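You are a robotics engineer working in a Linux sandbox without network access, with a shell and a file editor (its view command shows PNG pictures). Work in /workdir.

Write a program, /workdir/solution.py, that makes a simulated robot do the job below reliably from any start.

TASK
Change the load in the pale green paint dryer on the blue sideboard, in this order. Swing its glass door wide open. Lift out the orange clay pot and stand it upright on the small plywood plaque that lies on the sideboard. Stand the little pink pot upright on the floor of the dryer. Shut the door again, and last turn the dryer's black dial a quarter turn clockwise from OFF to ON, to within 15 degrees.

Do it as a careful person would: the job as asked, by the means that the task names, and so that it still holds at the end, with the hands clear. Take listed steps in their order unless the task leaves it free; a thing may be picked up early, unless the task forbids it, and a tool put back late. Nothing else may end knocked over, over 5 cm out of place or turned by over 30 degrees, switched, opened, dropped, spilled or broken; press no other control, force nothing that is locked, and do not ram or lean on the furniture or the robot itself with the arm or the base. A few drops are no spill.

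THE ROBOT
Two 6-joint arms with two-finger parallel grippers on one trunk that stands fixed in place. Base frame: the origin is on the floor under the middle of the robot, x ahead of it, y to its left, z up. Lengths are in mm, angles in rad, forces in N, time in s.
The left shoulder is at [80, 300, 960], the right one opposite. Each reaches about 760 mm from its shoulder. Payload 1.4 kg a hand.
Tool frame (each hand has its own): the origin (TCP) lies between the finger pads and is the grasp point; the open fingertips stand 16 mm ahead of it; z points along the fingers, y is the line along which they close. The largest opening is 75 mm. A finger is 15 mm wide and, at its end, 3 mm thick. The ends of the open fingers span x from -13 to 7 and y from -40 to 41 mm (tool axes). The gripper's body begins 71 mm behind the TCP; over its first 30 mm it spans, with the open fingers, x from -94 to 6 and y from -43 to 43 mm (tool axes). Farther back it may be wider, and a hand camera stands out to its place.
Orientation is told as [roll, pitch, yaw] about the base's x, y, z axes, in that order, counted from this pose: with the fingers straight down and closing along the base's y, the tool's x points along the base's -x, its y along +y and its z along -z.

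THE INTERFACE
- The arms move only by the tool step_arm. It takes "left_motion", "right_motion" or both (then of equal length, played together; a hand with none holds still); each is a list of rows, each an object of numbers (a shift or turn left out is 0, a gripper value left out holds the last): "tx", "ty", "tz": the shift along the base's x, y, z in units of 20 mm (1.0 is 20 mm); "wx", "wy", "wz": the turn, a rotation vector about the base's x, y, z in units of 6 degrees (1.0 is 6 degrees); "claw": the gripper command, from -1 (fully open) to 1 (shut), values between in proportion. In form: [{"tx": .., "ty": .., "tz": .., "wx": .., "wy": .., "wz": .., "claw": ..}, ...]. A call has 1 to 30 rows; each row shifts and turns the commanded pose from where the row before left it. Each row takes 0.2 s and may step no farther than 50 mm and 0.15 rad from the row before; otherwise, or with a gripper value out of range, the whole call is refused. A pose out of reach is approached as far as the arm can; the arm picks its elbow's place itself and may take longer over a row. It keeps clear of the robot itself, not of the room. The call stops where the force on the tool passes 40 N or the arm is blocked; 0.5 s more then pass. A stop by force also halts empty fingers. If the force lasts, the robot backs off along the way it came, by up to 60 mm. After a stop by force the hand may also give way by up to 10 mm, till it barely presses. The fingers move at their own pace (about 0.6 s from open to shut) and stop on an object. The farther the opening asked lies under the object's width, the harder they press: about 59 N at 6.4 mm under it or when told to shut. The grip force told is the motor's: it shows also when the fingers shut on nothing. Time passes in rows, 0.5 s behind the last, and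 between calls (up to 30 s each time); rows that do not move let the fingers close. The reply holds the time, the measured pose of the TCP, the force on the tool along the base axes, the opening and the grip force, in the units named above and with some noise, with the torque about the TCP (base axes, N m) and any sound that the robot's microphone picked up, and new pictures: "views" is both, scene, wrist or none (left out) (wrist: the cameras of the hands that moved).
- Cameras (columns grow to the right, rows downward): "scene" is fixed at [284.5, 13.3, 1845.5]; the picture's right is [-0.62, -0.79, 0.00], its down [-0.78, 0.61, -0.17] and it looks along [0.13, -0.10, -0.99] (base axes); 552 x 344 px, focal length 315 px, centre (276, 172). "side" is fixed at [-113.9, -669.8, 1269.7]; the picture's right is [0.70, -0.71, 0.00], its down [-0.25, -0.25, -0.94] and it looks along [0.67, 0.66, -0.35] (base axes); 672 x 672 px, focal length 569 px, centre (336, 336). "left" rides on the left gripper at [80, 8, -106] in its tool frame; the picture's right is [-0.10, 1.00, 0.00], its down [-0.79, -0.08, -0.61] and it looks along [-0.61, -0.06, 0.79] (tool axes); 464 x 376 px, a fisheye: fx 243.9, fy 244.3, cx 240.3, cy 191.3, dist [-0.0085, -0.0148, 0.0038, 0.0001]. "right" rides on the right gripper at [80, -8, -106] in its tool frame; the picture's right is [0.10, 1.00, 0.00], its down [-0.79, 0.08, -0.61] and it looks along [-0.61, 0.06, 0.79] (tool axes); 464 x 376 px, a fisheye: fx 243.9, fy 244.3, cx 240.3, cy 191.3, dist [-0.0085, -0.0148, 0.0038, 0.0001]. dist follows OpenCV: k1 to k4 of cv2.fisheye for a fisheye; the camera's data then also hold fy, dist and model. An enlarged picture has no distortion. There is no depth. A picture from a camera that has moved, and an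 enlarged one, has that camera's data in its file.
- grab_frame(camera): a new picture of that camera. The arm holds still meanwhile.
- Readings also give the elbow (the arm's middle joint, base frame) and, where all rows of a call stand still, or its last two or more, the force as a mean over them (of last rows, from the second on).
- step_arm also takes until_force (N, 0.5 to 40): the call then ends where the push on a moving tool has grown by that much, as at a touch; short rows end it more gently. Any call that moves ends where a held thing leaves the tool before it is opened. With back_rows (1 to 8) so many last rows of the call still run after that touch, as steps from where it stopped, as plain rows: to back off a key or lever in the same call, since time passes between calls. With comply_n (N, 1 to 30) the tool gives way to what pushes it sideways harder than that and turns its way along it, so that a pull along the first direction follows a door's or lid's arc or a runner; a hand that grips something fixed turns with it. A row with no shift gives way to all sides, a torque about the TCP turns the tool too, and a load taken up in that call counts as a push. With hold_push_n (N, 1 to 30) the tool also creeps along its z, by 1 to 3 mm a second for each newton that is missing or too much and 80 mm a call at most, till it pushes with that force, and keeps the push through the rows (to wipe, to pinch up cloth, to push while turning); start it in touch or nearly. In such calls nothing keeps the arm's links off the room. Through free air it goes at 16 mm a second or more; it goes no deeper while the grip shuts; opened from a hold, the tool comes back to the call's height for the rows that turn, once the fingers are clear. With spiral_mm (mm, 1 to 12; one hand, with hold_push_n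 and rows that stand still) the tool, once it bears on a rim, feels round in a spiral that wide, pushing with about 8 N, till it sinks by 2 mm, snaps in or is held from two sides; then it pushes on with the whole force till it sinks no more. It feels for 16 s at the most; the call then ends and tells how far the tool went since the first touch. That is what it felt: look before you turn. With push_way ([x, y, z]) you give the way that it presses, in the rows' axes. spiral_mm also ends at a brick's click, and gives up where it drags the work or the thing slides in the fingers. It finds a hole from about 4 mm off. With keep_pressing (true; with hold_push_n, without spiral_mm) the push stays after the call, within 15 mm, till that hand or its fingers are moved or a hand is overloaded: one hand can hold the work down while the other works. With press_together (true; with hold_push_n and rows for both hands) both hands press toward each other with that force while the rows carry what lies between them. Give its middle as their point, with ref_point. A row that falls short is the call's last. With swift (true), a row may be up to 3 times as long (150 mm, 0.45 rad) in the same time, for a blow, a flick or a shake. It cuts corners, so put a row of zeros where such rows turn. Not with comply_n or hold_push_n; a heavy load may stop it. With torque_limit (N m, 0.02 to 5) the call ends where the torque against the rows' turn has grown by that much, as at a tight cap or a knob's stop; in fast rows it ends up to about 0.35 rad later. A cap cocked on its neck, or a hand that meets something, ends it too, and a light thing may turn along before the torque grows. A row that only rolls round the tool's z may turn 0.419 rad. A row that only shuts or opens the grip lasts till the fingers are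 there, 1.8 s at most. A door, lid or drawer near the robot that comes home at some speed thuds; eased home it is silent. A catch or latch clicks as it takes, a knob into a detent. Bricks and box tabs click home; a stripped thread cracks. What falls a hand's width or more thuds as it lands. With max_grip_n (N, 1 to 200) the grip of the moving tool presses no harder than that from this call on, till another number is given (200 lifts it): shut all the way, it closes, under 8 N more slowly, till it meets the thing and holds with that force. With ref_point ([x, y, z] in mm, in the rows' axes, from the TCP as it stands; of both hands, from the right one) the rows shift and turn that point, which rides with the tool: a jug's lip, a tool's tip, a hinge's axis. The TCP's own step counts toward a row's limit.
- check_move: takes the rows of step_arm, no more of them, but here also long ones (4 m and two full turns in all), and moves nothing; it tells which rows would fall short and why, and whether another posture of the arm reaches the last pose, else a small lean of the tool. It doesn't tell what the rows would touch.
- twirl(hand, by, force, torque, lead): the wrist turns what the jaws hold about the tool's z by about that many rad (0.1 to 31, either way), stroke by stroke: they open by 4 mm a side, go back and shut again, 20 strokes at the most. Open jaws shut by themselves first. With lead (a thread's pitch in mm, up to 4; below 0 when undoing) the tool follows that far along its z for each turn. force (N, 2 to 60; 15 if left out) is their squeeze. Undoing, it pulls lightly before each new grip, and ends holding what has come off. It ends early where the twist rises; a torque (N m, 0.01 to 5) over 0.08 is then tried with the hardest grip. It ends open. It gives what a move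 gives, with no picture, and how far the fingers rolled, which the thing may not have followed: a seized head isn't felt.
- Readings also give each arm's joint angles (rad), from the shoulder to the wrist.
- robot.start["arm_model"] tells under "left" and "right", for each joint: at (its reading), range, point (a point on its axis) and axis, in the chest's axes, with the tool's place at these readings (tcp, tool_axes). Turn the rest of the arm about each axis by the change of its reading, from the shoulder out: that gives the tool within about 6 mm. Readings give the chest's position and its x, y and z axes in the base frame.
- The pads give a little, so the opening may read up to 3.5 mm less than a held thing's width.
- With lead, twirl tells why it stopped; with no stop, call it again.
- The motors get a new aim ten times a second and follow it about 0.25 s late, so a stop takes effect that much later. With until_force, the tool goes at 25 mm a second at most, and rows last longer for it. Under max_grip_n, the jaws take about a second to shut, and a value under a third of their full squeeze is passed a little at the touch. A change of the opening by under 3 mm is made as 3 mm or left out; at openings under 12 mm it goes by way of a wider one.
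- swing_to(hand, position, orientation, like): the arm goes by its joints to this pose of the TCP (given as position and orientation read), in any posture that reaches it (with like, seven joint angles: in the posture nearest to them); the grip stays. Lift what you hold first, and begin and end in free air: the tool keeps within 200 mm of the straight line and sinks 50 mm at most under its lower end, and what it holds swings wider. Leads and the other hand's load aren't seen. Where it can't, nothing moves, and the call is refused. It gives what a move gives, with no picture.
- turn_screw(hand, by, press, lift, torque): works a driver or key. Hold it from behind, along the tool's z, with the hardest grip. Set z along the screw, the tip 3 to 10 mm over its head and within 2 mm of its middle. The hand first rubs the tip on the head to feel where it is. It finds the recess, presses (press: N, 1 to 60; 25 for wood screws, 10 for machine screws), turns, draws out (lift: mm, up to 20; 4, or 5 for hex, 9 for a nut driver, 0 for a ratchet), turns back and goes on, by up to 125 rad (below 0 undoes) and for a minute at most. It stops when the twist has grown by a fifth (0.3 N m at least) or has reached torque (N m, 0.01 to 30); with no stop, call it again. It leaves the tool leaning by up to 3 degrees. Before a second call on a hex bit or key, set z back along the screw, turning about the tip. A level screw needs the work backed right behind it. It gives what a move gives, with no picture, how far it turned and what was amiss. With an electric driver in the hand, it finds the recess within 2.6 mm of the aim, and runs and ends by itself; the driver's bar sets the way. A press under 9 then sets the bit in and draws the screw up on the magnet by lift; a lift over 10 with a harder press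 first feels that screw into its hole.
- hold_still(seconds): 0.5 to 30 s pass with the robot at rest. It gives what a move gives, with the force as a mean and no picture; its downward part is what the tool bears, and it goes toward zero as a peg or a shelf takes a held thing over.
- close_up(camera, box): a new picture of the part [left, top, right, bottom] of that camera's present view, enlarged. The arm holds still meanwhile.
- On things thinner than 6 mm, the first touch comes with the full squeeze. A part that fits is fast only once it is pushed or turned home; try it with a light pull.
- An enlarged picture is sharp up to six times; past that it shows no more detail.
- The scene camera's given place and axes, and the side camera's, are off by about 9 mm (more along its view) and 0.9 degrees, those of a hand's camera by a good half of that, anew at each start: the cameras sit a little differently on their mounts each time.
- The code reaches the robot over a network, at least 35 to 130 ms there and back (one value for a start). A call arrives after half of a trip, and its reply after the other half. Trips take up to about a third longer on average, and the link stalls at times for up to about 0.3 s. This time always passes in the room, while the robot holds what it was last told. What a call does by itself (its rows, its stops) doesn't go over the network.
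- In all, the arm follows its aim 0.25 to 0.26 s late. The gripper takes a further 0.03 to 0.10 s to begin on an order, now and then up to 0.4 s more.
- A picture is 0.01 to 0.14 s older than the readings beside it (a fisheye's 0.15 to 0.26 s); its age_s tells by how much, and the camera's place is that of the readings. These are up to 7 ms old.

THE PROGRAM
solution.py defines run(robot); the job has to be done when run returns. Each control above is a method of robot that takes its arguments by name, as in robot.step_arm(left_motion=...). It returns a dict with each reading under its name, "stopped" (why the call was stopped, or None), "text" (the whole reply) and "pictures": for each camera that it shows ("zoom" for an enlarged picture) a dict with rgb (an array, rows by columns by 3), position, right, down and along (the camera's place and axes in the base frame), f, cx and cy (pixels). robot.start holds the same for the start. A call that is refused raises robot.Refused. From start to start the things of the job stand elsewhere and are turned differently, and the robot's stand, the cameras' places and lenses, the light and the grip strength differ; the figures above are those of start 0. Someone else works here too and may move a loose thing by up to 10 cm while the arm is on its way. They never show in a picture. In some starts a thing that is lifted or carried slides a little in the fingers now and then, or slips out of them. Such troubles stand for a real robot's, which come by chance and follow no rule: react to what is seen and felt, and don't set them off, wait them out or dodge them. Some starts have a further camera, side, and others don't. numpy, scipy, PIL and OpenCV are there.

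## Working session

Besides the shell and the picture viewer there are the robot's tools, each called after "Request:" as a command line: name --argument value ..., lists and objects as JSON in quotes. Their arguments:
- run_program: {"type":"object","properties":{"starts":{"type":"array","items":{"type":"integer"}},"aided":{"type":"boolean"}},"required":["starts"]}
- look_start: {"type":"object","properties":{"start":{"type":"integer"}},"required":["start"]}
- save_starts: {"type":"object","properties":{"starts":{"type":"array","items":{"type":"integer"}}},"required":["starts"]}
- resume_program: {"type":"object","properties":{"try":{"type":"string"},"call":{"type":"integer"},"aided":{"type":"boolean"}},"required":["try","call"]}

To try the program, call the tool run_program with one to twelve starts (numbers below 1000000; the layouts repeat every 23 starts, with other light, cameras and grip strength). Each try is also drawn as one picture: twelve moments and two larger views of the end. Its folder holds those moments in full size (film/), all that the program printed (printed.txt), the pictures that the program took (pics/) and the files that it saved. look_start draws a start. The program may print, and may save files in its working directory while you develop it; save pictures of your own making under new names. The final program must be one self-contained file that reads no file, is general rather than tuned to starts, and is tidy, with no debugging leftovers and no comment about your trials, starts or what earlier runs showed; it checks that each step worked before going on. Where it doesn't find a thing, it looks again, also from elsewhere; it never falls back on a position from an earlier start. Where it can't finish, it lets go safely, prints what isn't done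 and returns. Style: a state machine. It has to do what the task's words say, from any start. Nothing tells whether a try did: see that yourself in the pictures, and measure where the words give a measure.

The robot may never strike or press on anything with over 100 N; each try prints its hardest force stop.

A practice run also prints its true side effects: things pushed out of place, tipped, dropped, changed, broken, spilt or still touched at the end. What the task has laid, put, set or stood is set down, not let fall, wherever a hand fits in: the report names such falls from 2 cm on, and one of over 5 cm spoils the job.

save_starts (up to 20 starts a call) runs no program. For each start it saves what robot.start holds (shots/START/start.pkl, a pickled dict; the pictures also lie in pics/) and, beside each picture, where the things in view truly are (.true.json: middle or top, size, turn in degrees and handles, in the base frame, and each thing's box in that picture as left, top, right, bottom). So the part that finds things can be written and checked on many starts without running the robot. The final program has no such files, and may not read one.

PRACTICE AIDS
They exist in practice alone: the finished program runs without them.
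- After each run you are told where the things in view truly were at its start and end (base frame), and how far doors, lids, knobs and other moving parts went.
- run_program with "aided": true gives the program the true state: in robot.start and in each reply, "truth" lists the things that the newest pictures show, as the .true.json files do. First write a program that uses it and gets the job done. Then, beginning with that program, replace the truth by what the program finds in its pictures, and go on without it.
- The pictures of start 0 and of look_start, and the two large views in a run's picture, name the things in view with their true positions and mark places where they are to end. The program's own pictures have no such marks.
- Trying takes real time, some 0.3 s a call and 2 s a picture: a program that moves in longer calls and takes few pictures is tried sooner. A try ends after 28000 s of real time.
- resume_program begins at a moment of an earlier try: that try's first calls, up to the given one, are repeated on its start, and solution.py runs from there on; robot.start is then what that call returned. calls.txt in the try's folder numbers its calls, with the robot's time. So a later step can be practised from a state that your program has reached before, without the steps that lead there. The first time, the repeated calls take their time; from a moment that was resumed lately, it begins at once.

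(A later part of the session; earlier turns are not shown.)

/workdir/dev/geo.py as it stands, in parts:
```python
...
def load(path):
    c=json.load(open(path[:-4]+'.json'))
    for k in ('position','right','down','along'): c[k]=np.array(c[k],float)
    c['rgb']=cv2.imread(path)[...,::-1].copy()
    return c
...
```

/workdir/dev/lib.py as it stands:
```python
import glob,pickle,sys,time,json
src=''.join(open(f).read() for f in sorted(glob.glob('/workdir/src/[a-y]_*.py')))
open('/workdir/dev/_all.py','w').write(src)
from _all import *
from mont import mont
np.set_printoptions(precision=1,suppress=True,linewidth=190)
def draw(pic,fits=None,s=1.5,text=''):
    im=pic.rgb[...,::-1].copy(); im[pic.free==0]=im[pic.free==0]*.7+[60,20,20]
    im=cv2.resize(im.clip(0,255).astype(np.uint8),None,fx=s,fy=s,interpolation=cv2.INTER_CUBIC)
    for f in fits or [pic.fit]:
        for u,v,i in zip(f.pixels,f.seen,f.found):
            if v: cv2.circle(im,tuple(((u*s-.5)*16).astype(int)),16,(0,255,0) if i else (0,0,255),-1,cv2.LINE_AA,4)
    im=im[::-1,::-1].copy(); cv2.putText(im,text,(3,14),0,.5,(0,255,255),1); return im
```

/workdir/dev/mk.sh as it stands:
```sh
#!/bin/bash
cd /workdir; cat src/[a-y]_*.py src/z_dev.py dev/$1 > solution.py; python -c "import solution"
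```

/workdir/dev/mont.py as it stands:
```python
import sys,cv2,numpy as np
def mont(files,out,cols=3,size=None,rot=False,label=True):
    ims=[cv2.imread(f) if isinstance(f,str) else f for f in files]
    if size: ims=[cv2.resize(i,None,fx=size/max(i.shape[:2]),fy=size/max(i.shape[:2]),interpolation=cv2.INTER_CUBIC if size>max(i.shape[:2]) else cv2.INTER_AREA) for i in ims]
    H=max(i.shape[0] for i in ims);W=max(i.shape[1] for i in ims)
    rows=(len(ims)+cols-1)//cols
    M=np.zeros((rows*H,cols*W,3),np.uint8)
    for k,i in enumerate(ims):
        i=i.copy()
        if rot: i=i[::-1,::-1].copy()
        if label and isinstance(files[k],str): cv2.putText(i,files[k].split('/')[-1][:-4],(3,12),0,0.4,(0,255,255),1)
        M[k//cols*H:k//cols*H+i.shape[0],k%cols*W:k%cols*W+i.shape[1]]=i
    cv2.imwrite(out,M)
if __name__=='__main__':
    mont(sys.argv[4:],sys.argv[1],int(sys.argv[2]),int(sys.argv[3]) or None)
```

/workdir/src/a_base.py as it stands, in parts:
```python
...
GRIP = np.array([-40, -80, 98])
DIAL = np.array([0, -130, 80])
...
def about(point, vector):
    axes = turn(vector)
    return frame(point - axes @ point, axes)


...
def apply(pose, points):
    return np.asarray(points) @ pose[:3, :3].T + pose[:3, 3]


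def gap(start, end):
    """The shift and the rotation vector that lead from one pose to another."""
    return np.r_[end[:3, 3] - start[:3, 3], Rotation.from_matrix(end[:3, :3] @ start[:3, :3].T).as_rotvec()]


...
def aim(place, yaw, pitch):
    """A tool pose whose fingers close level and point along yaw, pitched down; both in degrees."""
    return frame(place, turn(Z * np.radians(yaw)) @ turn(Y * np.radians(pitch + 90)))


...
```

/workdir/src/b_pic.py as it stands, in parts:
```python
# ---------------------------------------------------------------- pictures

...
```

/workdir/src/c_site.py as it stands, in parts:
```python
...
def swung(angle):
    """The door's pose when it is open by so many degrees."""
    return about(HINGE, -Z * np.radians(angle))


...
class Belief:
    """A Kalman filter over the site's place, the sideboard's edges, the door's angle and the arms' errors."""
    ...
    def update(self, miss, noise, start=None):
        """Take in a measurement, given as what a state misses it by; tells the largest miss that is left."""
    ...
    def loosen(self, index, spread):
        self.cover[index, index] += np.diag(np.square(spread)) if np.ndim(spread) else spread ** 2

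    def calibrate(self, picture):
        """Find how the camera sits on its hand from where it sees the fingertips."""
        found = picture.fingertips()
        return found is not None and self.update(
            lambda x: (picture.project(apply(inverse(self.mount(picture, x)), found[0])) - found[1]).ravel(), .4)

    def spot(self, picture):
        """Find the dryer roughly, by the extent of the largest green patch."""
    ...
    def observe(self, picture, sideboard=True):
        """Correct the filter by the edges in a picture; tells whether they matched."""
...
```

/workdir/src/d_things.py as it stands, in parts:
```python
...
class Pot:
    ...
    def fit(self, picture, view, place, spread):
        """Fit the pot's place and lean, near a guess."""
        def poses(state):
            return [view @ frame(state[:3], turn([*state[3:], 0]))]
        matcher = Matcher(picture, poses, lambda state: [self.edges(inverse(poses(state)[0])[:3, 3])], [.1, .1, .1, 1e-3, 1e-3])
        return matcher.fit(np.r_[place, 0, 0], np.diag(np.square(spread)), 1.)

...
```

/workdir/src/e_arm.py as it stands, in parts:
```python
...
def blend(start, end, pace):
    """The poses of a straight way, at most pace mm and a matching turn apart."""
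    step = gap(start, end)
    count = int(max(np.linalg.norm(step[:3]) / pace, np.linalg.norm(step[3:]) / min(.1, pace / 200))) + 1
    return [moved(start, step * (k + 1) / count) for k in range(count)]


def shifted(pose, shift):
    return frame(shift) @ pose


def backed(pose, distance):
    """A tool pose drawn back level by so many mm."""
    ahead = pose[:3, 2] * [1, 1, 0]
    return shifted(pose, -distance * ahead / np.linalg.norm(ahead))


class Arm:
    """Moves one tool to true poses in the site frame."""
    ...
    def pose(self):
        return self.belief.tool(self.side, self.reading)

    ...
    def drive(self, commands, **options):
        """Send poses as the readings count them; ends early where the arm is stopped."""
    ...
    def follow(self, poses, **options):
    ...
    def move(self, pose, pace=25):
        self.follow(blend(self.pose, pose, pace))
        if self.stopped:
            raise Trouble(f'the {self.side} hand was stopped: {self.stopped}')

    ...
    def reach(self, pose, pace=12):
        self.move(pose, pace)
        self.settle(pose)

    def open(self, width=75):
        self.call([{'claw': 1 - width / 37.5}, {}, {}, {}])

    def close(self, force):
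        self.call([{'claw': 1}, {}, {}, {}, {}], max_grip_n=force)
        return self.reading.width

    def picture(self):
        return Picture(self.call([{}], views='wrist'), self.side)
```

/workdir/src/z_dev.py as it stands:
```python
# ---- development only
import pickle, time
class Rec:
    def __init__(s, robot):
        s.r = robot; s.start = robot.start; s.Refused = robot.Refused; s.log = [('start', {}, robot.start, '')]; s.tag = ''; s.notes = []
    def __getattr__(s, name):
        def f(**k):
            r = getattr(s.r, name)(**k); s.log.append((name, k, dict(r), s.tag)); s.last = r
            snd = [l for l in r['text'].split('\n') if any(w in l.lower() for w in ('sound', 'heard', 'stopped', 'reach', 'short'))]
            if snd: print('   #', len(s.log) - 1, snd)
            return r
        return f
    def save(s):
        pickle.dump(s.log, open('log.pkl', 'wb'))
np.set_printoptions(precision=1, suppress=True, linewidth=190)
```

Request:
run_program --starts '[0]' --aided true

```text
start 0: the program ran to its end; ended at 79 s after 49 calls; force stops 0; side effects: none; picture: runs/008_start0/film.png
truly, at the start (base frame, mm): dryer door middle [632.0, 4.0, 906.0], turned to 0.0 degrees (shut 0.0, open 110.0); spare clay pot middle [690.0, 0.0, 848.0], turned 90.0 degrees; spare plaque middle [584.0, -412.0, 803.0], turned -54.0 degrees; painted mini pot middle [608.0, -244.0, 820.0], turned 17.0 degrees; dryer dial middle [631.0, -130.0, 880.0], turned to 0.0 degrees (shut 0.0, open 90.0)
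truly, at the end (base frame, mm): dryer door middle [530.0, 137.0, 906.0], turned to 103.1 degrees (shut 0.0, open 110.0); spare clay pot middle [690.0, 0.0, 848.0], turned 90.0 degrees; spare plaque middle [584.0, -412.0, 803.0], turned -54.0 degrees; painted mini pot middle [608.0, -244.0, 820.0], turned 17.0 degrees; paint dryer top [710.0, 5.0, 820.0], turned 90.0 degrees; dryer dial middle [631.0, -130.0, 880.0], turned to 0.0 degrees (shut 0.0, open 90.0); paint dryer middle [725.0, -26.0, 902.0], turned -90.0 degrees; dryer fan middle [803.0, 5.0, 910.0], turned to 0.0 degrees (shut 0.0, open 360.0); paint dryer cord middle [925.0, -174.0, 826.0]; lamp tray middle [727.0, -430.0, 821.0], slid to 0.0 (shut 0.0, open 115.0); UV resin lamp middle [760.0, -430.0, 850.0], turned -90.0 degrees; left sideboard door middle [559.0, -57.0, 425.0], turned to 0.0 degrees (shut 0.0, open 108.0)
truly, parts that move: dryer door turns from 0 (shut) to 110 (open) degrees: 0 at the start, 0 to 103.1 on the way, 103.1 at the end; dryer dial turns from 0 (shut) to 90 (open) degrees: 0 at the start, 0 to 0 on the way, 0 at the end; dryer fan turns from 0 (shut) to 360 (open) degrees: 0 at the start, 0 to 0 on the way, 0 at the end; lamp tray slides from 0 (shut) to 115 (open) mm: 0 at the start, 0 to 0 on the way, 0 at the end; lamp start key slides from 0 (shut) to 3 (open) mm: -0 at the start, -0 to -0 on the way, -0 at the end; left sideboard door turns from 0 (shut) to 108 (open) degrees: 0 at the start, 0 to 0 on the way, 0 at the end
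True True True True
True True  True
near True 199 216 shift [-0.5  4.7  6.4] at [-153.2  -24.6  149.1] door 0.1
pre True 162 179 shift [-1.8 -2.6 -0.7] at [-98.1 -70.3  98.5] door 0.1
pre2 True 99 119 shift [-0.6 -0.8 -0.1] at [-68.8 -73.5  98. ] door 0.1
at True 61 76 shift [-0.5 -0.1 -0.1] at [-40.8 -79.7  97.3] door 0.1
width 9.9 [-3.7  3.1  1.2]
held True 62 78 shift [-0.  -0.   0.1] at [-40.9 -82.   98. ] door 0.1
4 [ 4.2 -3.8 -0.9] 9.9 [ 2.7 -4.6  0.8] [0.04, -0.12, -0.02] [ 0.7  0.8  1.5 -0.5  2.   0.1]
arc4 True 84 100 shift [ 0.7  1.3 -0.9] at [-49.8 -80.6  97.9] door 2.9
[2.6]
10 [ 4.3 -3.6 -0.4] 9.9 [ 2.3 -3.2 -0.1] [0.12, -0.03, -0.04] [ 0.7  0.8  1.6 -0.5  1.9  0.1]
arc10 True 98 115 shift [ 0.3 -0.2  0.1] at [-70.1 -74.6  98. ] door 9.0
[8.8]
30 [ 3.1 -3.  -1.4] 9.9 [ 2.3 -4.3 -0.3] [0.05, -0.03, 0.02] [ 0.7  0.6  2.  -0.7  1.9  0.1]
arc30 True 178 216 shift [ 0.1 -0.2  0.2] at [-128.6  -41.9   97.8] door 27.8
[28.4]
60 [ 1.1 -2.8 -1.2] 9.9 [-0.9 -5.4 -0.3] [0.16, 0.0, 0.02] [ 0.6  0.3  2.5 -0.9  1.6 -0. ]
arc60 True 166 205 shift [ 1.  -0.3  0.7] at [-188.2   39.2   98.4] door 56.5
[58.1]
85 [-0.7 -1.5 -2.4] 9.9 [-4.  -7.9  0.3] [-0.02, -0.25, -0.08] [ 0.3  0.1  2.6 -0.9  1.2 -0.2]
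arc85 True 238 276 shift [ 2.  -0.3  0.4] at [-201.2  120.    98.8] door 83.4
[82.3]
105 [-4.1 -0.3  0.9] 9.9 [-5.8 -4.7  0.5] [0.08, -0.23, -0.08] [ 0.   0.1  2.6 -0.8  0.8 -0.3]
arc105 True 245 272 shift [ 1.3  1.  -0.6] at [-186.1  189.6   97.9] door 103.7
[103.0]
back True 224 277 shift [ 0.5  1.1 -0. ] at [-215.3  228.9   98.6] door 103.8
up True 237 258 shift [ 0.7  0.1 -3.2] at [-216.4  228.1  260.4] door 103.7
over True 149 192 shift [-3.7  2.8  3. ] at [-135.6   24.3  275. ] door 103.6
front True 84 124 shift [ 0.2 -5.1  0.3] at [-108.4   23.1  106.7] door 103.7
mouth True 44 63 shift [ 0.4 -0.5 -0.5] at [-42.2  16.3  63. ] door 103.7
mouth2 False 29 52 shift [0. 0. 0.] at [-12.1   9.4  58.4] door 103.7
right True 149 197 shift [0.1 7.9 0.2] at [-132.2  -94.   121.9] door 103.6
right2 True 111 162 shift [ 1.5 -1.1  2.3] at [-93.1 -53.6  64.5] door 103.6
```

```bash
cd /workdir/dev && cat > v4.py <<'E'
from lib import *
log=pickle.load(open(f'../runs/{sys.argv[1]}/log.pkl','rb')); ims=[]
want=sys.argv[3:]
for k,(n,a,r,tag) in enumerate(log[1:],1):
    for h,c in r['pictures'].items():
        if not want or tag in want:
            im=c['rgb'][...,::-1]; im=(im[::-1,::-1] if h in('left','right') else im).copy(); im=cv2.resize(im,None,fx=1.3,fy=1.3,interpolation=cv2.INTER_CUBIC); cv2.putText(im,f'{k} {tag} {h}',(3,14),0,.5,(0,255,255),1); ims.append(im)
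mont(ims,'a.png',int(sys.argv[2]))
E
python v4.py 008_start0 3 at held arc105 over front mouth mouth2 right right2
```

```text
(no output)
```

View /workdir/dev/a.png

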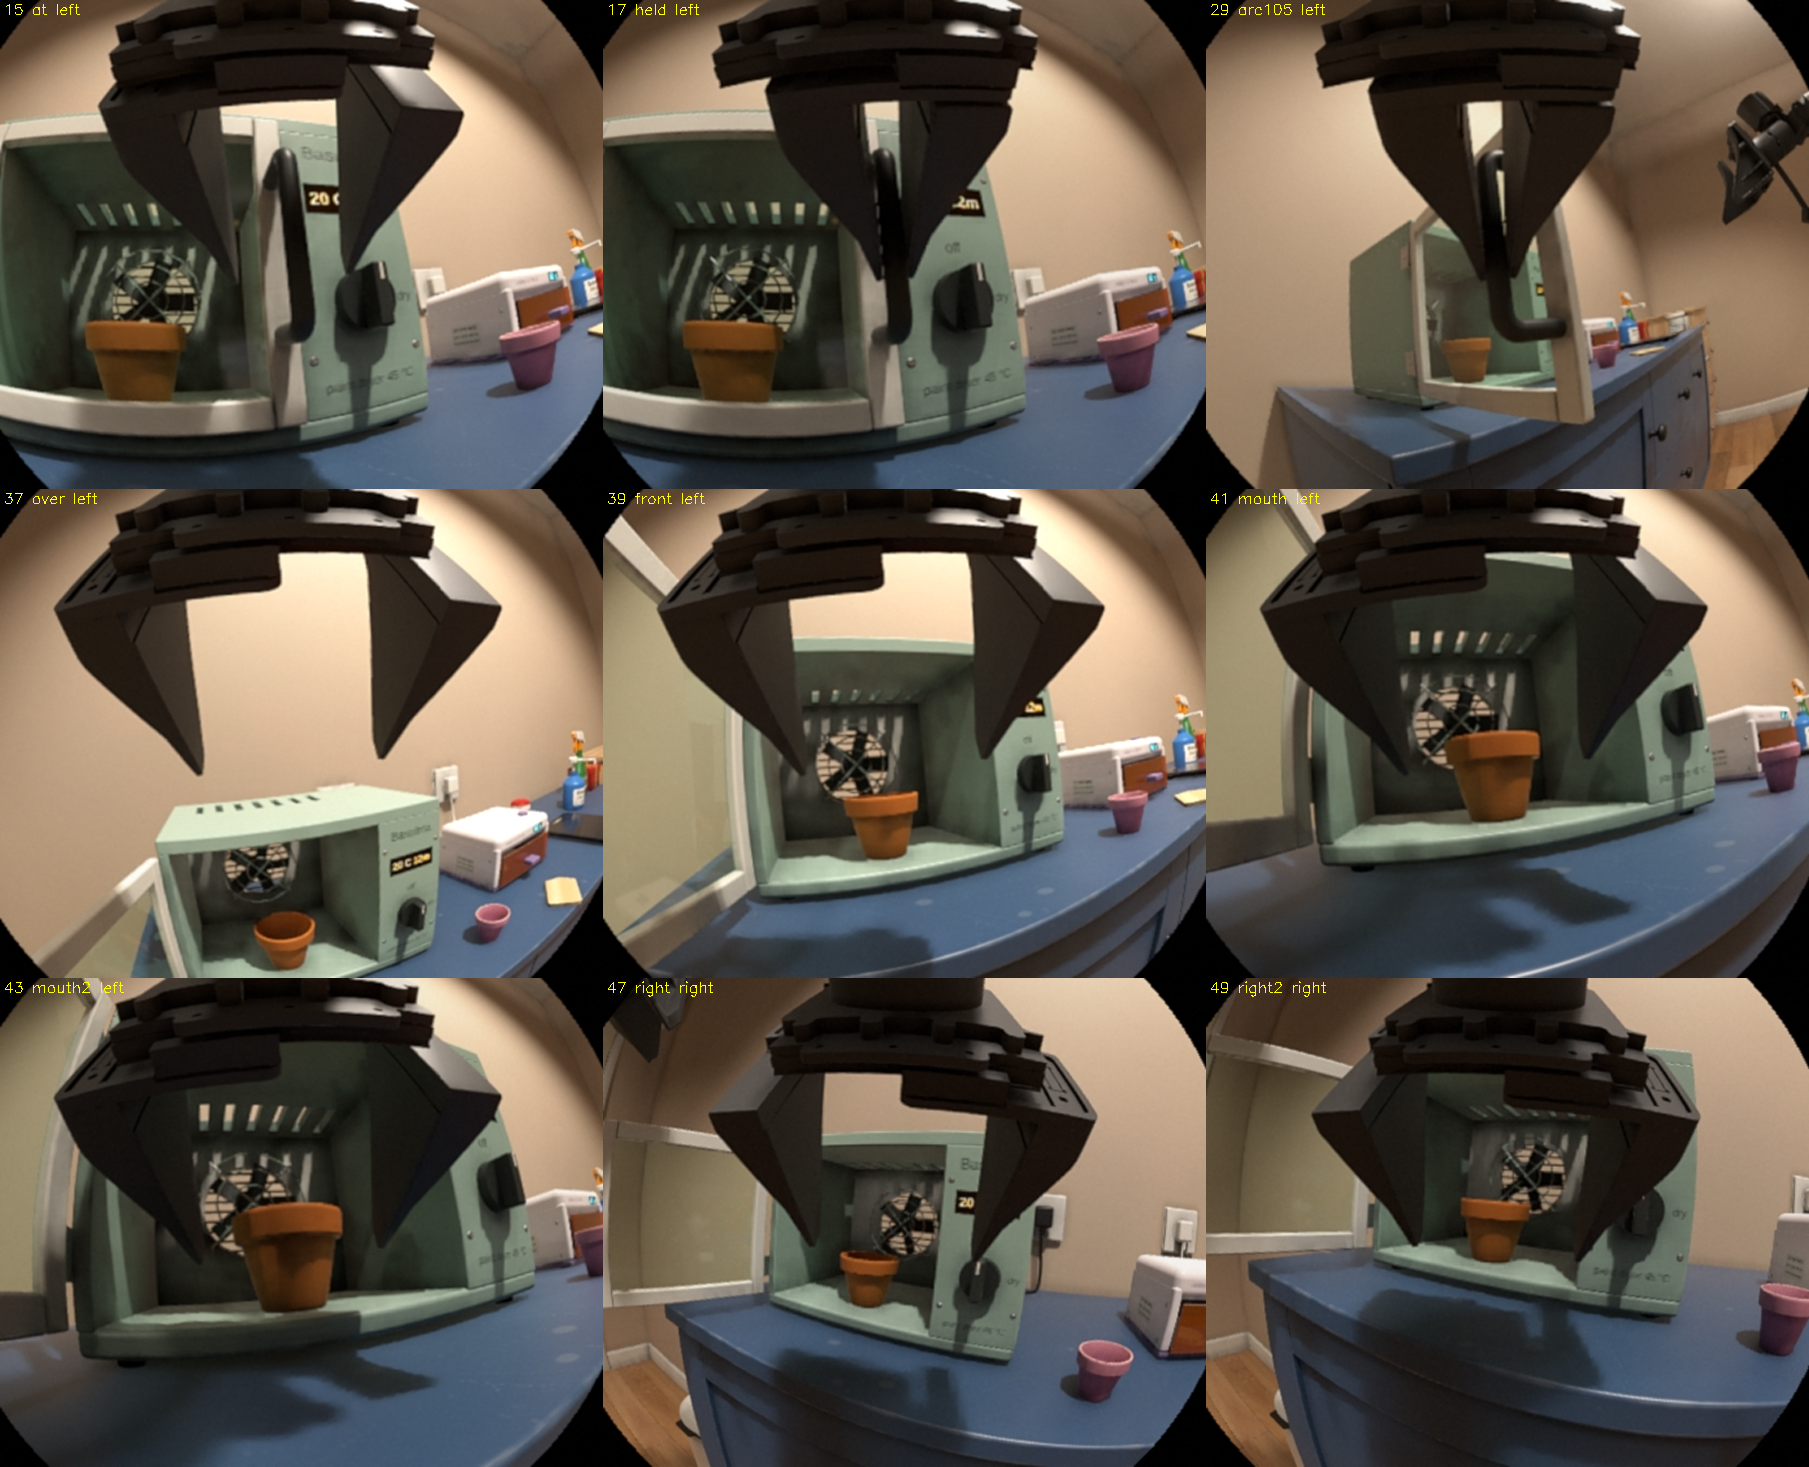

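```bash
cd /workdir && cat > dev/x2.py <<'E'
def run(robot):
    rec=Rec(robot)
    try: test(rec)
    except Trouble as e: print('TROUBLE',e)
    finally: rec.save()
def test(robot):
    B=Belief(robot.start); L,R=Arm(robot,'left',B),Arm(robot,'right',B)
    T={t['name']:t for t in robot.start['truth']}; O=np.array(T['dryer dial']['pivot'])+[0,130,-80]
    def true(n): t=T[n]; return np.r_[np.array(t['centre'][:2])-O[:2],t['foot_top_z'][0]-800]
    def look(a,tag,show=None):
        robot.tag=tag; p=a.picture(); b=a.pose; ok=B.observe(p); g=gap(b,a.pose); robot.tag=''
        T.update({t['name']:t for t in robot.last['truth']})
        if show or not ok: print(tag,ok,p.fit.found.sum(),p.fit.seen.sum(),'at',a.pose[:3,3],'w',a.reading.width,'F',a.reading.force,(true(show),T[show]['tilt']) if show else '')
    for a,sg in((L,1),(R,-1)):
        a.drive(blend(a.command,aim([330,220*sg,1000],-18*sg,16),30)); robot.tag='survey'; p=a.picture(); robot.tag=''
        B.calibrate(p),B.spot(p),B.observe(p,False) if sg>0 else '',B.observe(p)
    L.open(45)
    L.move(aim([-150,-30,140],-15,25)); look(L,'near')
    def arc(a): return aim(apply(swung(a),GRIP),-15-a*.28,18)
    G=arc(0)
    L.move(backed(G,45)); look(L,'pre')
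    L.reach(G); L.close(20)
    L.follow([arc(a) for a in np.r_[1:10,10:107:3]]); B.state[7]=104; B.loosen(7,3.); look(L,'arc')
    L.open(45); L.move(backed(arc(105),50),12); look(L,'back')
    L.move(shifted(L.pose,[0,0,170])); L.open(); L.move(aim([-130,20,270],-12,35))
    L.move(aim([-110,30,100],-12,30)); look(L,'front')
    def pick(a,n,yaw,pitch,h,back,up):
        G=aim(true(n)+[0,0,h],yaw,pitch); a.move(shifted(backed(G,back),[0,0,up])); look(a,'pre '+n,n)
        G=aim(true(n)+[0,0,h],yaw,pitch); a.reach(shifted(backed(G,50),[0,0,up/2])); look(a,'pre2 '+n)
        G=aim(true(n)+[0,0,h],yaw,pitch); a.reach(G,8); look(a,'at '+n,n); a.close(15); a.reach(shifted(G,[0,0,8]),4); look(a,'held '+n,n)
    def put(a,n,to,yaw,pitch,h,up):
        G=aim(np.add(to,[0,0,h]),yaw,pitch); a.reach(shifted(G,[0,0,up])); look(a,'above '+n,n); a.reach(G,4); look(a,'down '+n,n); a.open(); a.move(backed(G,70),10); look(a,'put '+n,n)
    C,P,Q='spare clay pot','painted mini pot','spare plaque'; ST=[-52,-20,0]
    pick(L,C,-12,27,29,90,10); L.move(aim([-52,0,58],-12,27),10); put(L,C,ST,-12,27,29,12)
    L.move(aim([-180,100,270],-12,35))
    R.move(aim([-160,-120,130],20,40)); look(R,'right')
    pick(R,C,20,42,36,80,30); R.move(shifted(R.pose,[0,0,50]),10); look(R,'high',C)
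    R.move(aim(np.r_[true(Q)[:2],100],0,42),12); look(R,'over',C); put(R,C,true(Q)+[0,0,6],0,42,36,20)
    R.move(shifted(R.pose,[0,0,70]))
    pt=40 if true(P)[0]+O[0]<680 else 33
    R.move(aim(true(P)+[-120,-30,110],15,pt)); look(R,'see pink'); R.open(66)
    pick(R,P,15,pt,24,80,40); R.move(shifted(R.pose,[0,0,10]),10); R.move(aim([-55,R.pose[1,3],45],15,pt),10); put(R,P,ST,15,pt,24,20)
    R.move(aim([-200,-250,200],15,30))
    L.move(aim([-130,20,110],-12,30)); look(L,'front')
    pick(L,P,-12,30,24,80,20); L.reach(aim([-52,-5,55],-12,30),8); put(L,P,[45,5,20],-12,30,24,9)
    L.move(aim([-110,30,100],-12,30)); L.move(aim([-130,20,270],-12,35)); L.open(45)
    a0=B.state[7]; G=arc(a0); L.move(shifted(backed(G,50),[0,0,170])); L.move(backed(G,50)); look(L,'back'); a0=B.state[7]; L.reach(arc(a0)); print('w',L.close(20))
    L.follow([arc(a) for a in np.r_[a0:9:-3,8:-1.1:-1]]); B.state[7]=0; B.loosen(7,2.); look(L,'shut',P); print([t['now'] for t in robot.last['truth'] if t['name']=='dryer door'])
    L.open(45); L.move(backed(G:=arc(0),60),10); look(L,'shut2'); L.move(aim([-250,150,220],-15,20))
    G=aim(DIAL-[25,0,-3],0,20); R.open(35); R.move(backed(G,60)); look(R,'dial1'); R.reach(backed(G,25)); look(R,'dial2'); R.reach(G,6); look(R,'dial3'); print('w',R.close(20))
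    for a in (30,60,90,98):
        R.follow([about(DIAL,X*np.radians(b))@G for b in np.arange(a-30 if a<95 else 90,a+1,4 if a<95 else 2)[1:]]+[about(DIAL,X*np.radians(a))@G]); look(R,f'turn{a}')
        print(a,R.reading.force,R.reading.width,robot.last['right_wrist_torque'],[t['now'] for t in robot.last['truth'] if t['name']=='dryer dial'],np.degrees(gap(G,R.pose)[3:]))
    R.open(35); R.move(shifted(R.pose,[-50,0,0]),10); R.move(backed(G,60)); look(R,'dial4')
E
dev/mk.sh x2.py
```

```text
(no output)
```

Request:
run_program --starts '[0,1]' --aided true

```text
start 0: the program ran to its end; ended at 319 s after 203 calls; force stops 0; side effects: none; picture: runs/009_start0/film.png
truly, at the start (base frame, mm): dryer door middle [632.0, 4.0, 906.0], turned to 0.0 degrees (shut 0.0, open 110.0); spare clay pot middle [690.0, 0.0, 848.0], turned 90.0 degrees; spare plaque middle [584.0, -412.0, 803.0], turned -54.0 degrees; painted mini pot middle [608.0, -244.0, 820.0], turned 17.0 degrees; dryer dial middle [631.0, -130.0, 880.0], turned to 0.0 degrees (shut 0.0, open 90.0)
truly, at the end (base frame, mm): dryer door middle [632.0, 4.0, 906.0], turned to 0.0 degrees (shut 0.0, open 110.0); spare clay pot middle [591.0, -417.0, 834.0], turned 65.0 degrees; spare plaque middle [584.0, -412.0, 803.0], turned -54.0 degrees; painted mini pot middle [686.0, 9.0, 840.0], turned 61.0 degrees; paint dryer top [710.0, 5.0, 820.0], turned 90.0 degrees; dryer dial middle [631.0, -130.0, 880.0], turned to 90.0 degrees (shut 0.0, open 90.0); paint dryer middle [726.0, -26.0, 902.0], turned -90.0 degrees; dryer fan middle [803.0, 5.0, 910.0], turned to 21025.1 degrees (shut 0.0, open 360.0); paint dryer cord middle [925.0, -174.0, 826.0]; lamp tray middle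 [727.0, -430.0, 821.0], slid to 0.0 (shut 0.0, open 115.0); UV resin lamp middle [760.0, -430.0, 850.0], turned -90.0 degrees; lamp start key middle [730.0, -480.0, 902.0], slid to -0.0 (shut 0.0, open 3.0); paint dryer plug middle [985.0, -200.0, 940.0], turned -90.0 degrees
truly, parts that move: dryer door turns from 0 (shut) to 110 (open) degrees: 0 at the start, 0 to 106.5 on the way, 0 at the end; dryer dial turns from 0 (shut) to 90 (open) degrees: 0 at the start, 0 to 90 on the way, 90 at the end; dryer fan turns from 0 (shut) to 360 (open) degrees: 0 at the start, 0 to 21025.1 on the way, 21025.1 at the end; lamp tray slides from 0 (shut) to 115 (open) mm: 0 at the start, 0 to 0 on the way, 0 at the end; lamp start key slides from 0 (shut) to 3 (open) mm: -0 at the start, -0 to -0 on the way, -0 at the end; left sideboard door turns from 0 (shut) to 108 (open) degrees: 0 at the start, 0 to 0 on the way, 0 at the end; top sideboard drawer slides from 0 (shut) to 348 (open) mm: 0 at the start, 0 to 0 on the way, 0 at the end; dial turns from 0 (shut) to 355 (open) degrees: 0 at the start, 0 to 0 on the way, 0 at the end
-29.,  30.]), 3)
over True 116 155 at [ -65.7 -411.4   99.3] w 64.2 F [-3.8  1.5 -1.3] (array([ -60., -416.,   64.]), 1)
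above spare clay pot True 115 157 at [ -58.8 -413.9   59.1] w 64.2 F [-1.2  0.  -1. ] (array([ -53., -418.,   24.]), 1)
down spare clay pot True 110 147 at [ -55.5 -413.    42.5] w 64.2 F [-1.6  0.2  1. ] (array([ -50., -417.,    6.]), 2)
put spare clay pot True 130 173 at [-125.1 -410.5   38.3] w 74.9 F [ 3.9 -0.4 -0.8] (array([ -49., -417.,    6.]), 0)
pre painted mini pot True 166 251 at [-102.4 -287.4   66.1] w 66.1 F [-4.2 -0.1  0.9] (array([ -21., -264.,    0.]), 0)
at painted mini pot True 78 139 at [ -21.  -263.8   23.6] w 66.1 F [-5.6 -0.9  1.1] (array([ -21., -264.,    0.]), 0)
held painted mini pot True 82 145 at [ -22.2 -263.6   31.5] w 44.8 F [-0.5 -0.4 -1. ] (array([ -20., -270.,    8.]), 0)
above painted mini pot True 115 146 at [-50.  -31.7  38.6] w 44.5 F [-1.8 -0.5 -1.1] (array([-48., -30.,  15.]), 2)
down painted mini pot True 121 136 at [-51.3 -20.7  25. ] w 44.5 F [-0.5 -0.1  1. ] (array([-49., -18.,   1.]), 3)
put painted mini pot True 133 156 at [-120.5  -38.5   18. ] w 74.9 F [ 3.6  2.1 -1.8] (array([-49., -18.,   0.]), 0)
pre painted mini pot True 124 160 at [-128.2   -2.2   46.1] w 74.9 F [-2.1  2.7  2.2] (array([-49., -18.,   0.]), 0)
at painted mini pot True 48 75 at [-47.9 -14.7  24. ] w 74.9 F [-3.9  1.7  1.2] (array([-49., -18.,   0.]), 0)
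held painted mini pot True 43 85 at [-50.2 -18.   31.7] w 44.8 F [ 1.7 -1.3 -3. ] (array([-48., -16.,   7.]), 1)
above painted mini pot True 50 58 at [42.4  0.6 51.9] w 44.8 F [-7.8  3.6  0.5] (array([44.,  3., 29.]), 0)
down painted mini pot True 42 53 at [45.   5.2 44.1] w 44.8 F [-1.3  0.7  1.4] (array([46.,  9., 21.]), 1)
put painted mini pot True 43 61 at [-22.   23.6  33.9] w 74.9 F [ 4.8 -3.3 -1.6] (array([46.,  9., 20.]), 0)
w 9.9
shut True 66 82 at [-40.9 -81.9  97.3] w 9.9 F [-5.3  3.4  0.1] (array([46.,  9., 20.]), 0)
[0.8]
   # 181 ['heard: click']
w 8.7
30 [2.6 1.6 0.6] 8.7 [-0.09, -0.06, -0.05] [29.2] [29.   0.4  0.2]
60 [ 1.  -0.2  1. ] 8.7 [-0.07, 0.03, 0.16] [59.2] [59.   0.7  0. ]
   # 199 ['heard: click']
90 [-2.3  0.   2.6] 8.7 [-0.06, -0.09, -0.01] [89.1] [89.1  0.6 -0.2]
98 [-3.1 -0.9  4.2] 10.6 [-0.77, 0.15, 0.01] [90.0] [94.6 -0.4  0.9]
   # 203 ['right hand out of reach, approached as far as the arm can: row 1 (row 1: joint 4 at its end (1 is at the shoulder); short by 0.0 mm and 0.07 rad)']
TROUBLE the right hand cannot reach [ -35. -131.   80.]

start 1: the program ran to its end; ended at 320 s after 211 calls; force stops 0; side effects: none; picture: runs/009_start1/film.png
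truly, at the start (base frame, mm): dryer door middle [582.0, 104.0, 906.0], turned to 0.0 degrees (shut 0.0, open 110.0); spare clay pot middle [640.0, 100.0, 848.0], turned 90.0 degrees; spare plaque middle [549.0, -364.0, 803.0], turned 60.0 degrees; painted mini pot middle [583.0, -175.0, 820.0], turned -158.0 degrees; paint dryer top [660.0, 105.0, 820.0], turned 90.0 degrees; dryer dial middle [581.0, -30.0, 880.0], turned to 0.0 degrees (shut 0.0, open 90.0)
truly, at the end (base frame, mm): dryer door middle [570.0, 90.0, 906.0], turned to 23.9 degrees (shut 0.0, open 110.0); spare clay pot middle [601.0, 53.0, 828.0], turned 151.0 degrees; spare plaque middle [549.0, -364.0, 803.0], turned 60.0 degrees; painted mini pot middle [668.0, 99.0, 840.0], turned -144.0 degrees; paint dryer top [691.0, 97.0, 820.0], turned 97.0 degrees; dryer dial middle [630.0, -47.0, 880.0], turned to 0.0 degrees (shut 0.0, open 90.0); paint dryer middle [710.0, 68.0, 902.0], turned -83.0 degrees; dryer fan middle [783.0, 109.0, 910.0], turned to 1.3 degrees (shut 0.0, open 360.0); lamp tray middle [677.0, -330.0, 821.0], slid to 0.0 (shut 0.0, open 115.0); UV resin lamp middle [710.0, -330.0, 850.0], turned -90.0 degrees; paint dryer cord middle [905.0, -73.0, 827.0]; lamp start key middle [680.0, -380.0, 902.0], slid to -0.0 (shut 0.0, open 3.0); paint dryer plug middle [935.0, -100.0, 940.0], turned -90.0 degrees
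truly, parts that move: dryer door turns from 0 (shut) to 110 (open) degrees: 0 at the start, 0 to 105.3 on the way, 23.9 at the end; dryer dial turns from 0 (shut) to 90 (open) degrees: 0 at the start, 0 to 0 on the way, 0 at the end; lamp start key slides from 0 (shut) to 3 (open) mm: -0 at the start, -0 to -0 on the way, -0 at the end; lamp tray slides from 0 (shut) to 115 (open) mm: 0 at the start, 0 to 0 on the way, 0 at the end; dryer fan turns from 0 (shut) to 360 (open) degrees: 0 at the start, 0 to 1.3 on the way, 1.3 at the end; left sideboard door turns from 0 (shut) to 108 (open) degrees: 0 at the start, 0 to 0 on the way, 0 at the end; top sideboard drawer slides from 0 (shut) to 348 (open) mm: 0 at the start, 0 to 0 on the way, 0 at the end; kitchen scale tare button slides from 0 (shut) to 2 (open) mm: -0 at the start, -0 to -0 on the way, -0 at the end
 97.4] w 0.0 F [-4.7  2.1 -0.7] (array([-62.,  48.,   0.]), 0)
above spare clay pot True 89 137 at [ -41.8 -464.    61.3] w 0.0 F [-2.9  1.2 -0.4] (array([-62.,  48.,   0.]), 0)
down spare clay pot True 82 135 at [ -40.6 -464.    42.6] w 0.0 F [-3.   1.2 -0.5] (array([-62.,  48.,   0.]), 0)
put spare clay pot True 122 180 at [-113.9 -462.2   36. ] w 74.5 F [ 4.4 -0.3 -1.1] (array([-62.,  48.,   0.]), 0)
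pre painted mini pot True 128 240 at [ -90.4 -295.1   59.9] w 66.7 F [-2.8 -0.1  0.5] (array([  -7., -275.,    0.]), 0)
at painted mini pot True 62 116 at [  -8.  -277.4   24. ] w 66.7 F [-4.1 -0.8  0.7] (array([  -7., -275.,    0.]), 0)
held painted mini pot True 72 116 at [  -8.3 -275.7   31.6] w 45.2 F [ 4.5  1.1 -0.9] (array([  -6., -278.,    7.]), 0)
above painted mini pot True 109 146 at [-48.6 -26.   42.4] w 45.2 F [-3.  -3.   1.3] (array([-45., -23.,  16.]), 2)
down painted mini pot True 110 134 at [-50.2 -19.5  25.2] w 45.2 F [1.9 2.1 1.5] (array([-47., -16.,   0.]), 0)
put painted mini pot True 111 139 at [-116.4  -36.5   16.2] w 75.1 F [ 2.8  2.7 -2.2] (array([-47., -16.,   0.]), 0)
pre painted mini pot True 136 162 at [-124.4   -0.7   49.4] w 75.1 F [0.7 1.1 2.4] (array([-47., -16.,   0.]), 0)
at painted mini pot False 70 148 at [-48.  -15.3  22.1] w 75.1 F [ 3.2 -0.8 -2.3] (array([-47., -16.,   0.]), 0)
held painted mini pot True 57 88 at [-46.9 -16.4  31.6] w 44.9 F [-0.4  1.  -0.5] (array([-45., -12.,  10.]), 0)
above painted mini pot True 45 57 at [43.9  2.5 52.2] w 44.9 F [-4.9  2.1  0.2] (array([48.,  7., 31.]), 0)
down painted mini pot True 41 52 at [44.3  5.8 42.1] w 44.9 F [-2.4  0.1 -0.2] (array([48., 10., 20.]), 1)
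put painted mini pot False 23 68 at [-22.4  19.9  38.3] w 75.1 F [ 4.3 -0.7 -3.1] (array([48., 10., 20.]), 0)
w 9.6
shut False 21 92 at [-53.2 -95.1  97.4] w 9.6 F [-14.    2.8   4.5] (array([78., -1., 20.]), 0)
[17.3]
shut2 False 65 189 at [-95.7 -64.4  90.5] w 44.7 F [ 3.5 -1.2 -2.4] 
dial2 False 76 157 at [ -49.6 -130.6   82.4] w 36.0 F [-2.1 -2.6  0. ] 
w 0.0
turn30 False 48 108 at [ -25.  -130.    72.3] w 0.0 F [ 3.   1.9 -0.4] 
30 [ 3.   1.9 -0.4] 0.0 [-0.04, 0.02, -0.03] [0.0] [29.2  1.  -0.3]
turn60 False 24 105 at [ -25.4 -129.7   82.3] w 0.0 F [0.6 0.3 3.2] 
60 [0.6 0.3 3.2] 0.0 [-0.06, 0.05, -0.03] [0.0] [59.8 -0.1  0.4]
turn90 False 36 127 at [ -27.2 -130.4   76.4] w 0.0 F [-1.2 -0.9  3.1] 
90 [-1.2 -0.9  3.1] 0.0 [-0.06, 0.04, 0.02] [0.0] [89.5  0.3 -0. ]
TROUBLE the right hand cannot reach [ -25. -133.   80.]
```

```bash
cd /workdir && head -16 runs/009_start0/printed.txt; echo; head -16 runs/009_start1/printed.txt; cd dev; python v4.py 009_start1 3 "at spare clay pot" "held spare clay pot" "above spare clay pot" "put spare clay pot"
```

```text
pre spare clay pot True 41 61 at [-39.5  17.5  61.8] w 74.9 F [-4.3  2.2  2. ] (array([50.,  0., 20.]), 0)
at spare clay pot True 44 55 at [49.4 -1.2 48.5] w 74.9 F [-4.7  2.   1.9] (array([50.,  0., 20.]), 0)
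held spare clay pot True 42 55 at [47.6  1.8 49.3] w 61.9 F [ 5.8 -3.1 -2.8] (array([50.,  9., 21.]), 1)
above spare clay pot True 70 89 at [-52.  -15.6  43.5] w 61.2 F [-0.8 -0.1  2.2] (array([-50., -12.,  20.]), 1)
down spare clay pot True 107 163 at [-51.1 -20.3  29.2] w 61.2 F [-0.5 -0.9  0.4] (array([-49., -16.,   6.]), 1)
put spare clay pot True 126 204 at [-122.6   -4.3   21.2] w 74.9 F [ 2.6 -1.8 -2.9] (array([-48., -16.,   0.]), 0)
pre spare clay pot True 106 164 at [-120.9  -45.6   71.7] w 74.9 F [-3.7 -2.4  0.6] (array([-48., -16.,   0.]), 0)
at spare clay pot True 82 127 at [-48.5 -14.6  37. ] w 74.9 F [-4.2 -0.6  0.7] (array([-45., -17.,   0.]), 0)
held spare clay pot True 88 135 at [-52.1 -18.   37.9] w 64.2 F [ 1.1  1.  -3.3] (array([-46., -26.,   0.]), 1)
high True 86 125 at [-57.7 -20.8  69.1] w 64.2 F [ 0.3  0.7 -2.9] (array([-51., -29.,  30.]), 3)
over True 116 155 at [ -65.7 -411.4   99.3] w 64.2 F [-3.8  1.5 -1.3] (array([ -60., -416.,   64.]), 1)
above spare clay pot True 115 157 at [ -58.8 -413.9   59.1] w 64.2 F [-1.2  0.  -1. ] (array([ -53., -418.,   24.]), 1)
down spare clay pot True 110 147 at [ -55.5 -413.    42.5] w 64.2 F [-1.6  0.2  1. ] (array([ -50., -417.,    6.]), 2)
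put spare clay pot True 130 173 at [-125.1 -410.5   38.3] w 74.9 F [ 3.9 -0.4 -0.8] (array([ -49., -417.,    6.]), 0)
pre painted mini pot True 166 251 at [-102.4 -287.4   66.1] w 66.1 F [-4.2 -0.1  0.9] (array([ -21., -264.,    0.]), 0)
at painted mini pot True 78 139 at [ -21.  -263.8   23.6] w 66.1 F [-5.6 -0.9  1.1] (array([ -21., -264.,    0.]), 0)

pre spare clay pot True 43 62 at [-40.8  17.   60.8] w 74.8 F [-2.8 -0.2  0.9] (array([50.,  0., 20.]), 0)
at spare clay pot True 40 52 at [49.5 -0.4 49.3] w 74.8 F [-4.5  1.2  1.3] (array([50.,  1., 20.]), 0)
held spare clay pot True 42 54 at [48.7  1.  54.2] w 62.1 F [ 2.7 -1.5 -2.3] (array([50.,  7., 24.]), 1)
above spare clay pot True 61 87 at [-48.  -18.   42.3] w 62.1 F [-2.5  1.3  0.3] (array([-49., -12.,  12.]), 1)
down spare clay pot True 54 90 at [-51.2 -19.8  30.8] w 62.1 F [-2.1  0.   1.9] (array([-53., -14.,  -1.]), 1)
put spare clay pot True 142 215 at [-121.5   -6.9   22.2] w 75.1 F [ 3.4 -0.5 -2.5] (array([-52., -14.,   0.]), 0)
pre spare clay pot True 108 172 at [-126.6  -41.8   73. ] w 75.1 F [-2.4 -3.4 -0.2] (array([-62.,  48.,   0.]), 0)
   # 59 ['right hand out of reach, approached as far as the arm can: row 7 (row 7: the arm would meet the other arm; short by 10.0 mm and 0.0 rad)']
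   # 60 ['right hand out of reach, approached as far as the arm can: row 1 (row 1: the arm would meet the other arm; short by 6.0 mm and 0.0 rad)']
   # 61 ['right hand out of reach, approached as far as the arm can: row 1 (row 1: the arm would meet the other arm; short by 7.0 mm and 0.0 rad)']
   # 62 ['right hand out of reach, approached as far as the arm can: row 1 (row 1: the arm would meet the other arm; short by 7.0 mm and 0.0 rad)']
   # 63 ['right hand out of reach, approached as far as the arm can: row 1 (row 1: the arm would meet the other arm; short by 6.0 mm and 0.0 rad)']
   # 64 ['right hand out of reach, approached as far as the arm can: row 1 (row 1: the arm would meet the other arm; short by 8.0 mm and 0.0 rad)']
   # 66 ['right hand out of reach, approached as far as the arm can: row 1 (row 1: the arm would meet the other arm; short by 7.0 mm and 0.0 rad)']
   # 67 ['right hand out of reach, approached as far as the arm can: row 1 (row 1: the arm would meet the other arm; short by 8.0 mm and 0.0 rad)']
   # 68 ['right hand out of reach, approached as far as the arm can: row 1 (row 1: the arm would meet the other arm; short by 7.0 mm and 0.0 rad)']
```

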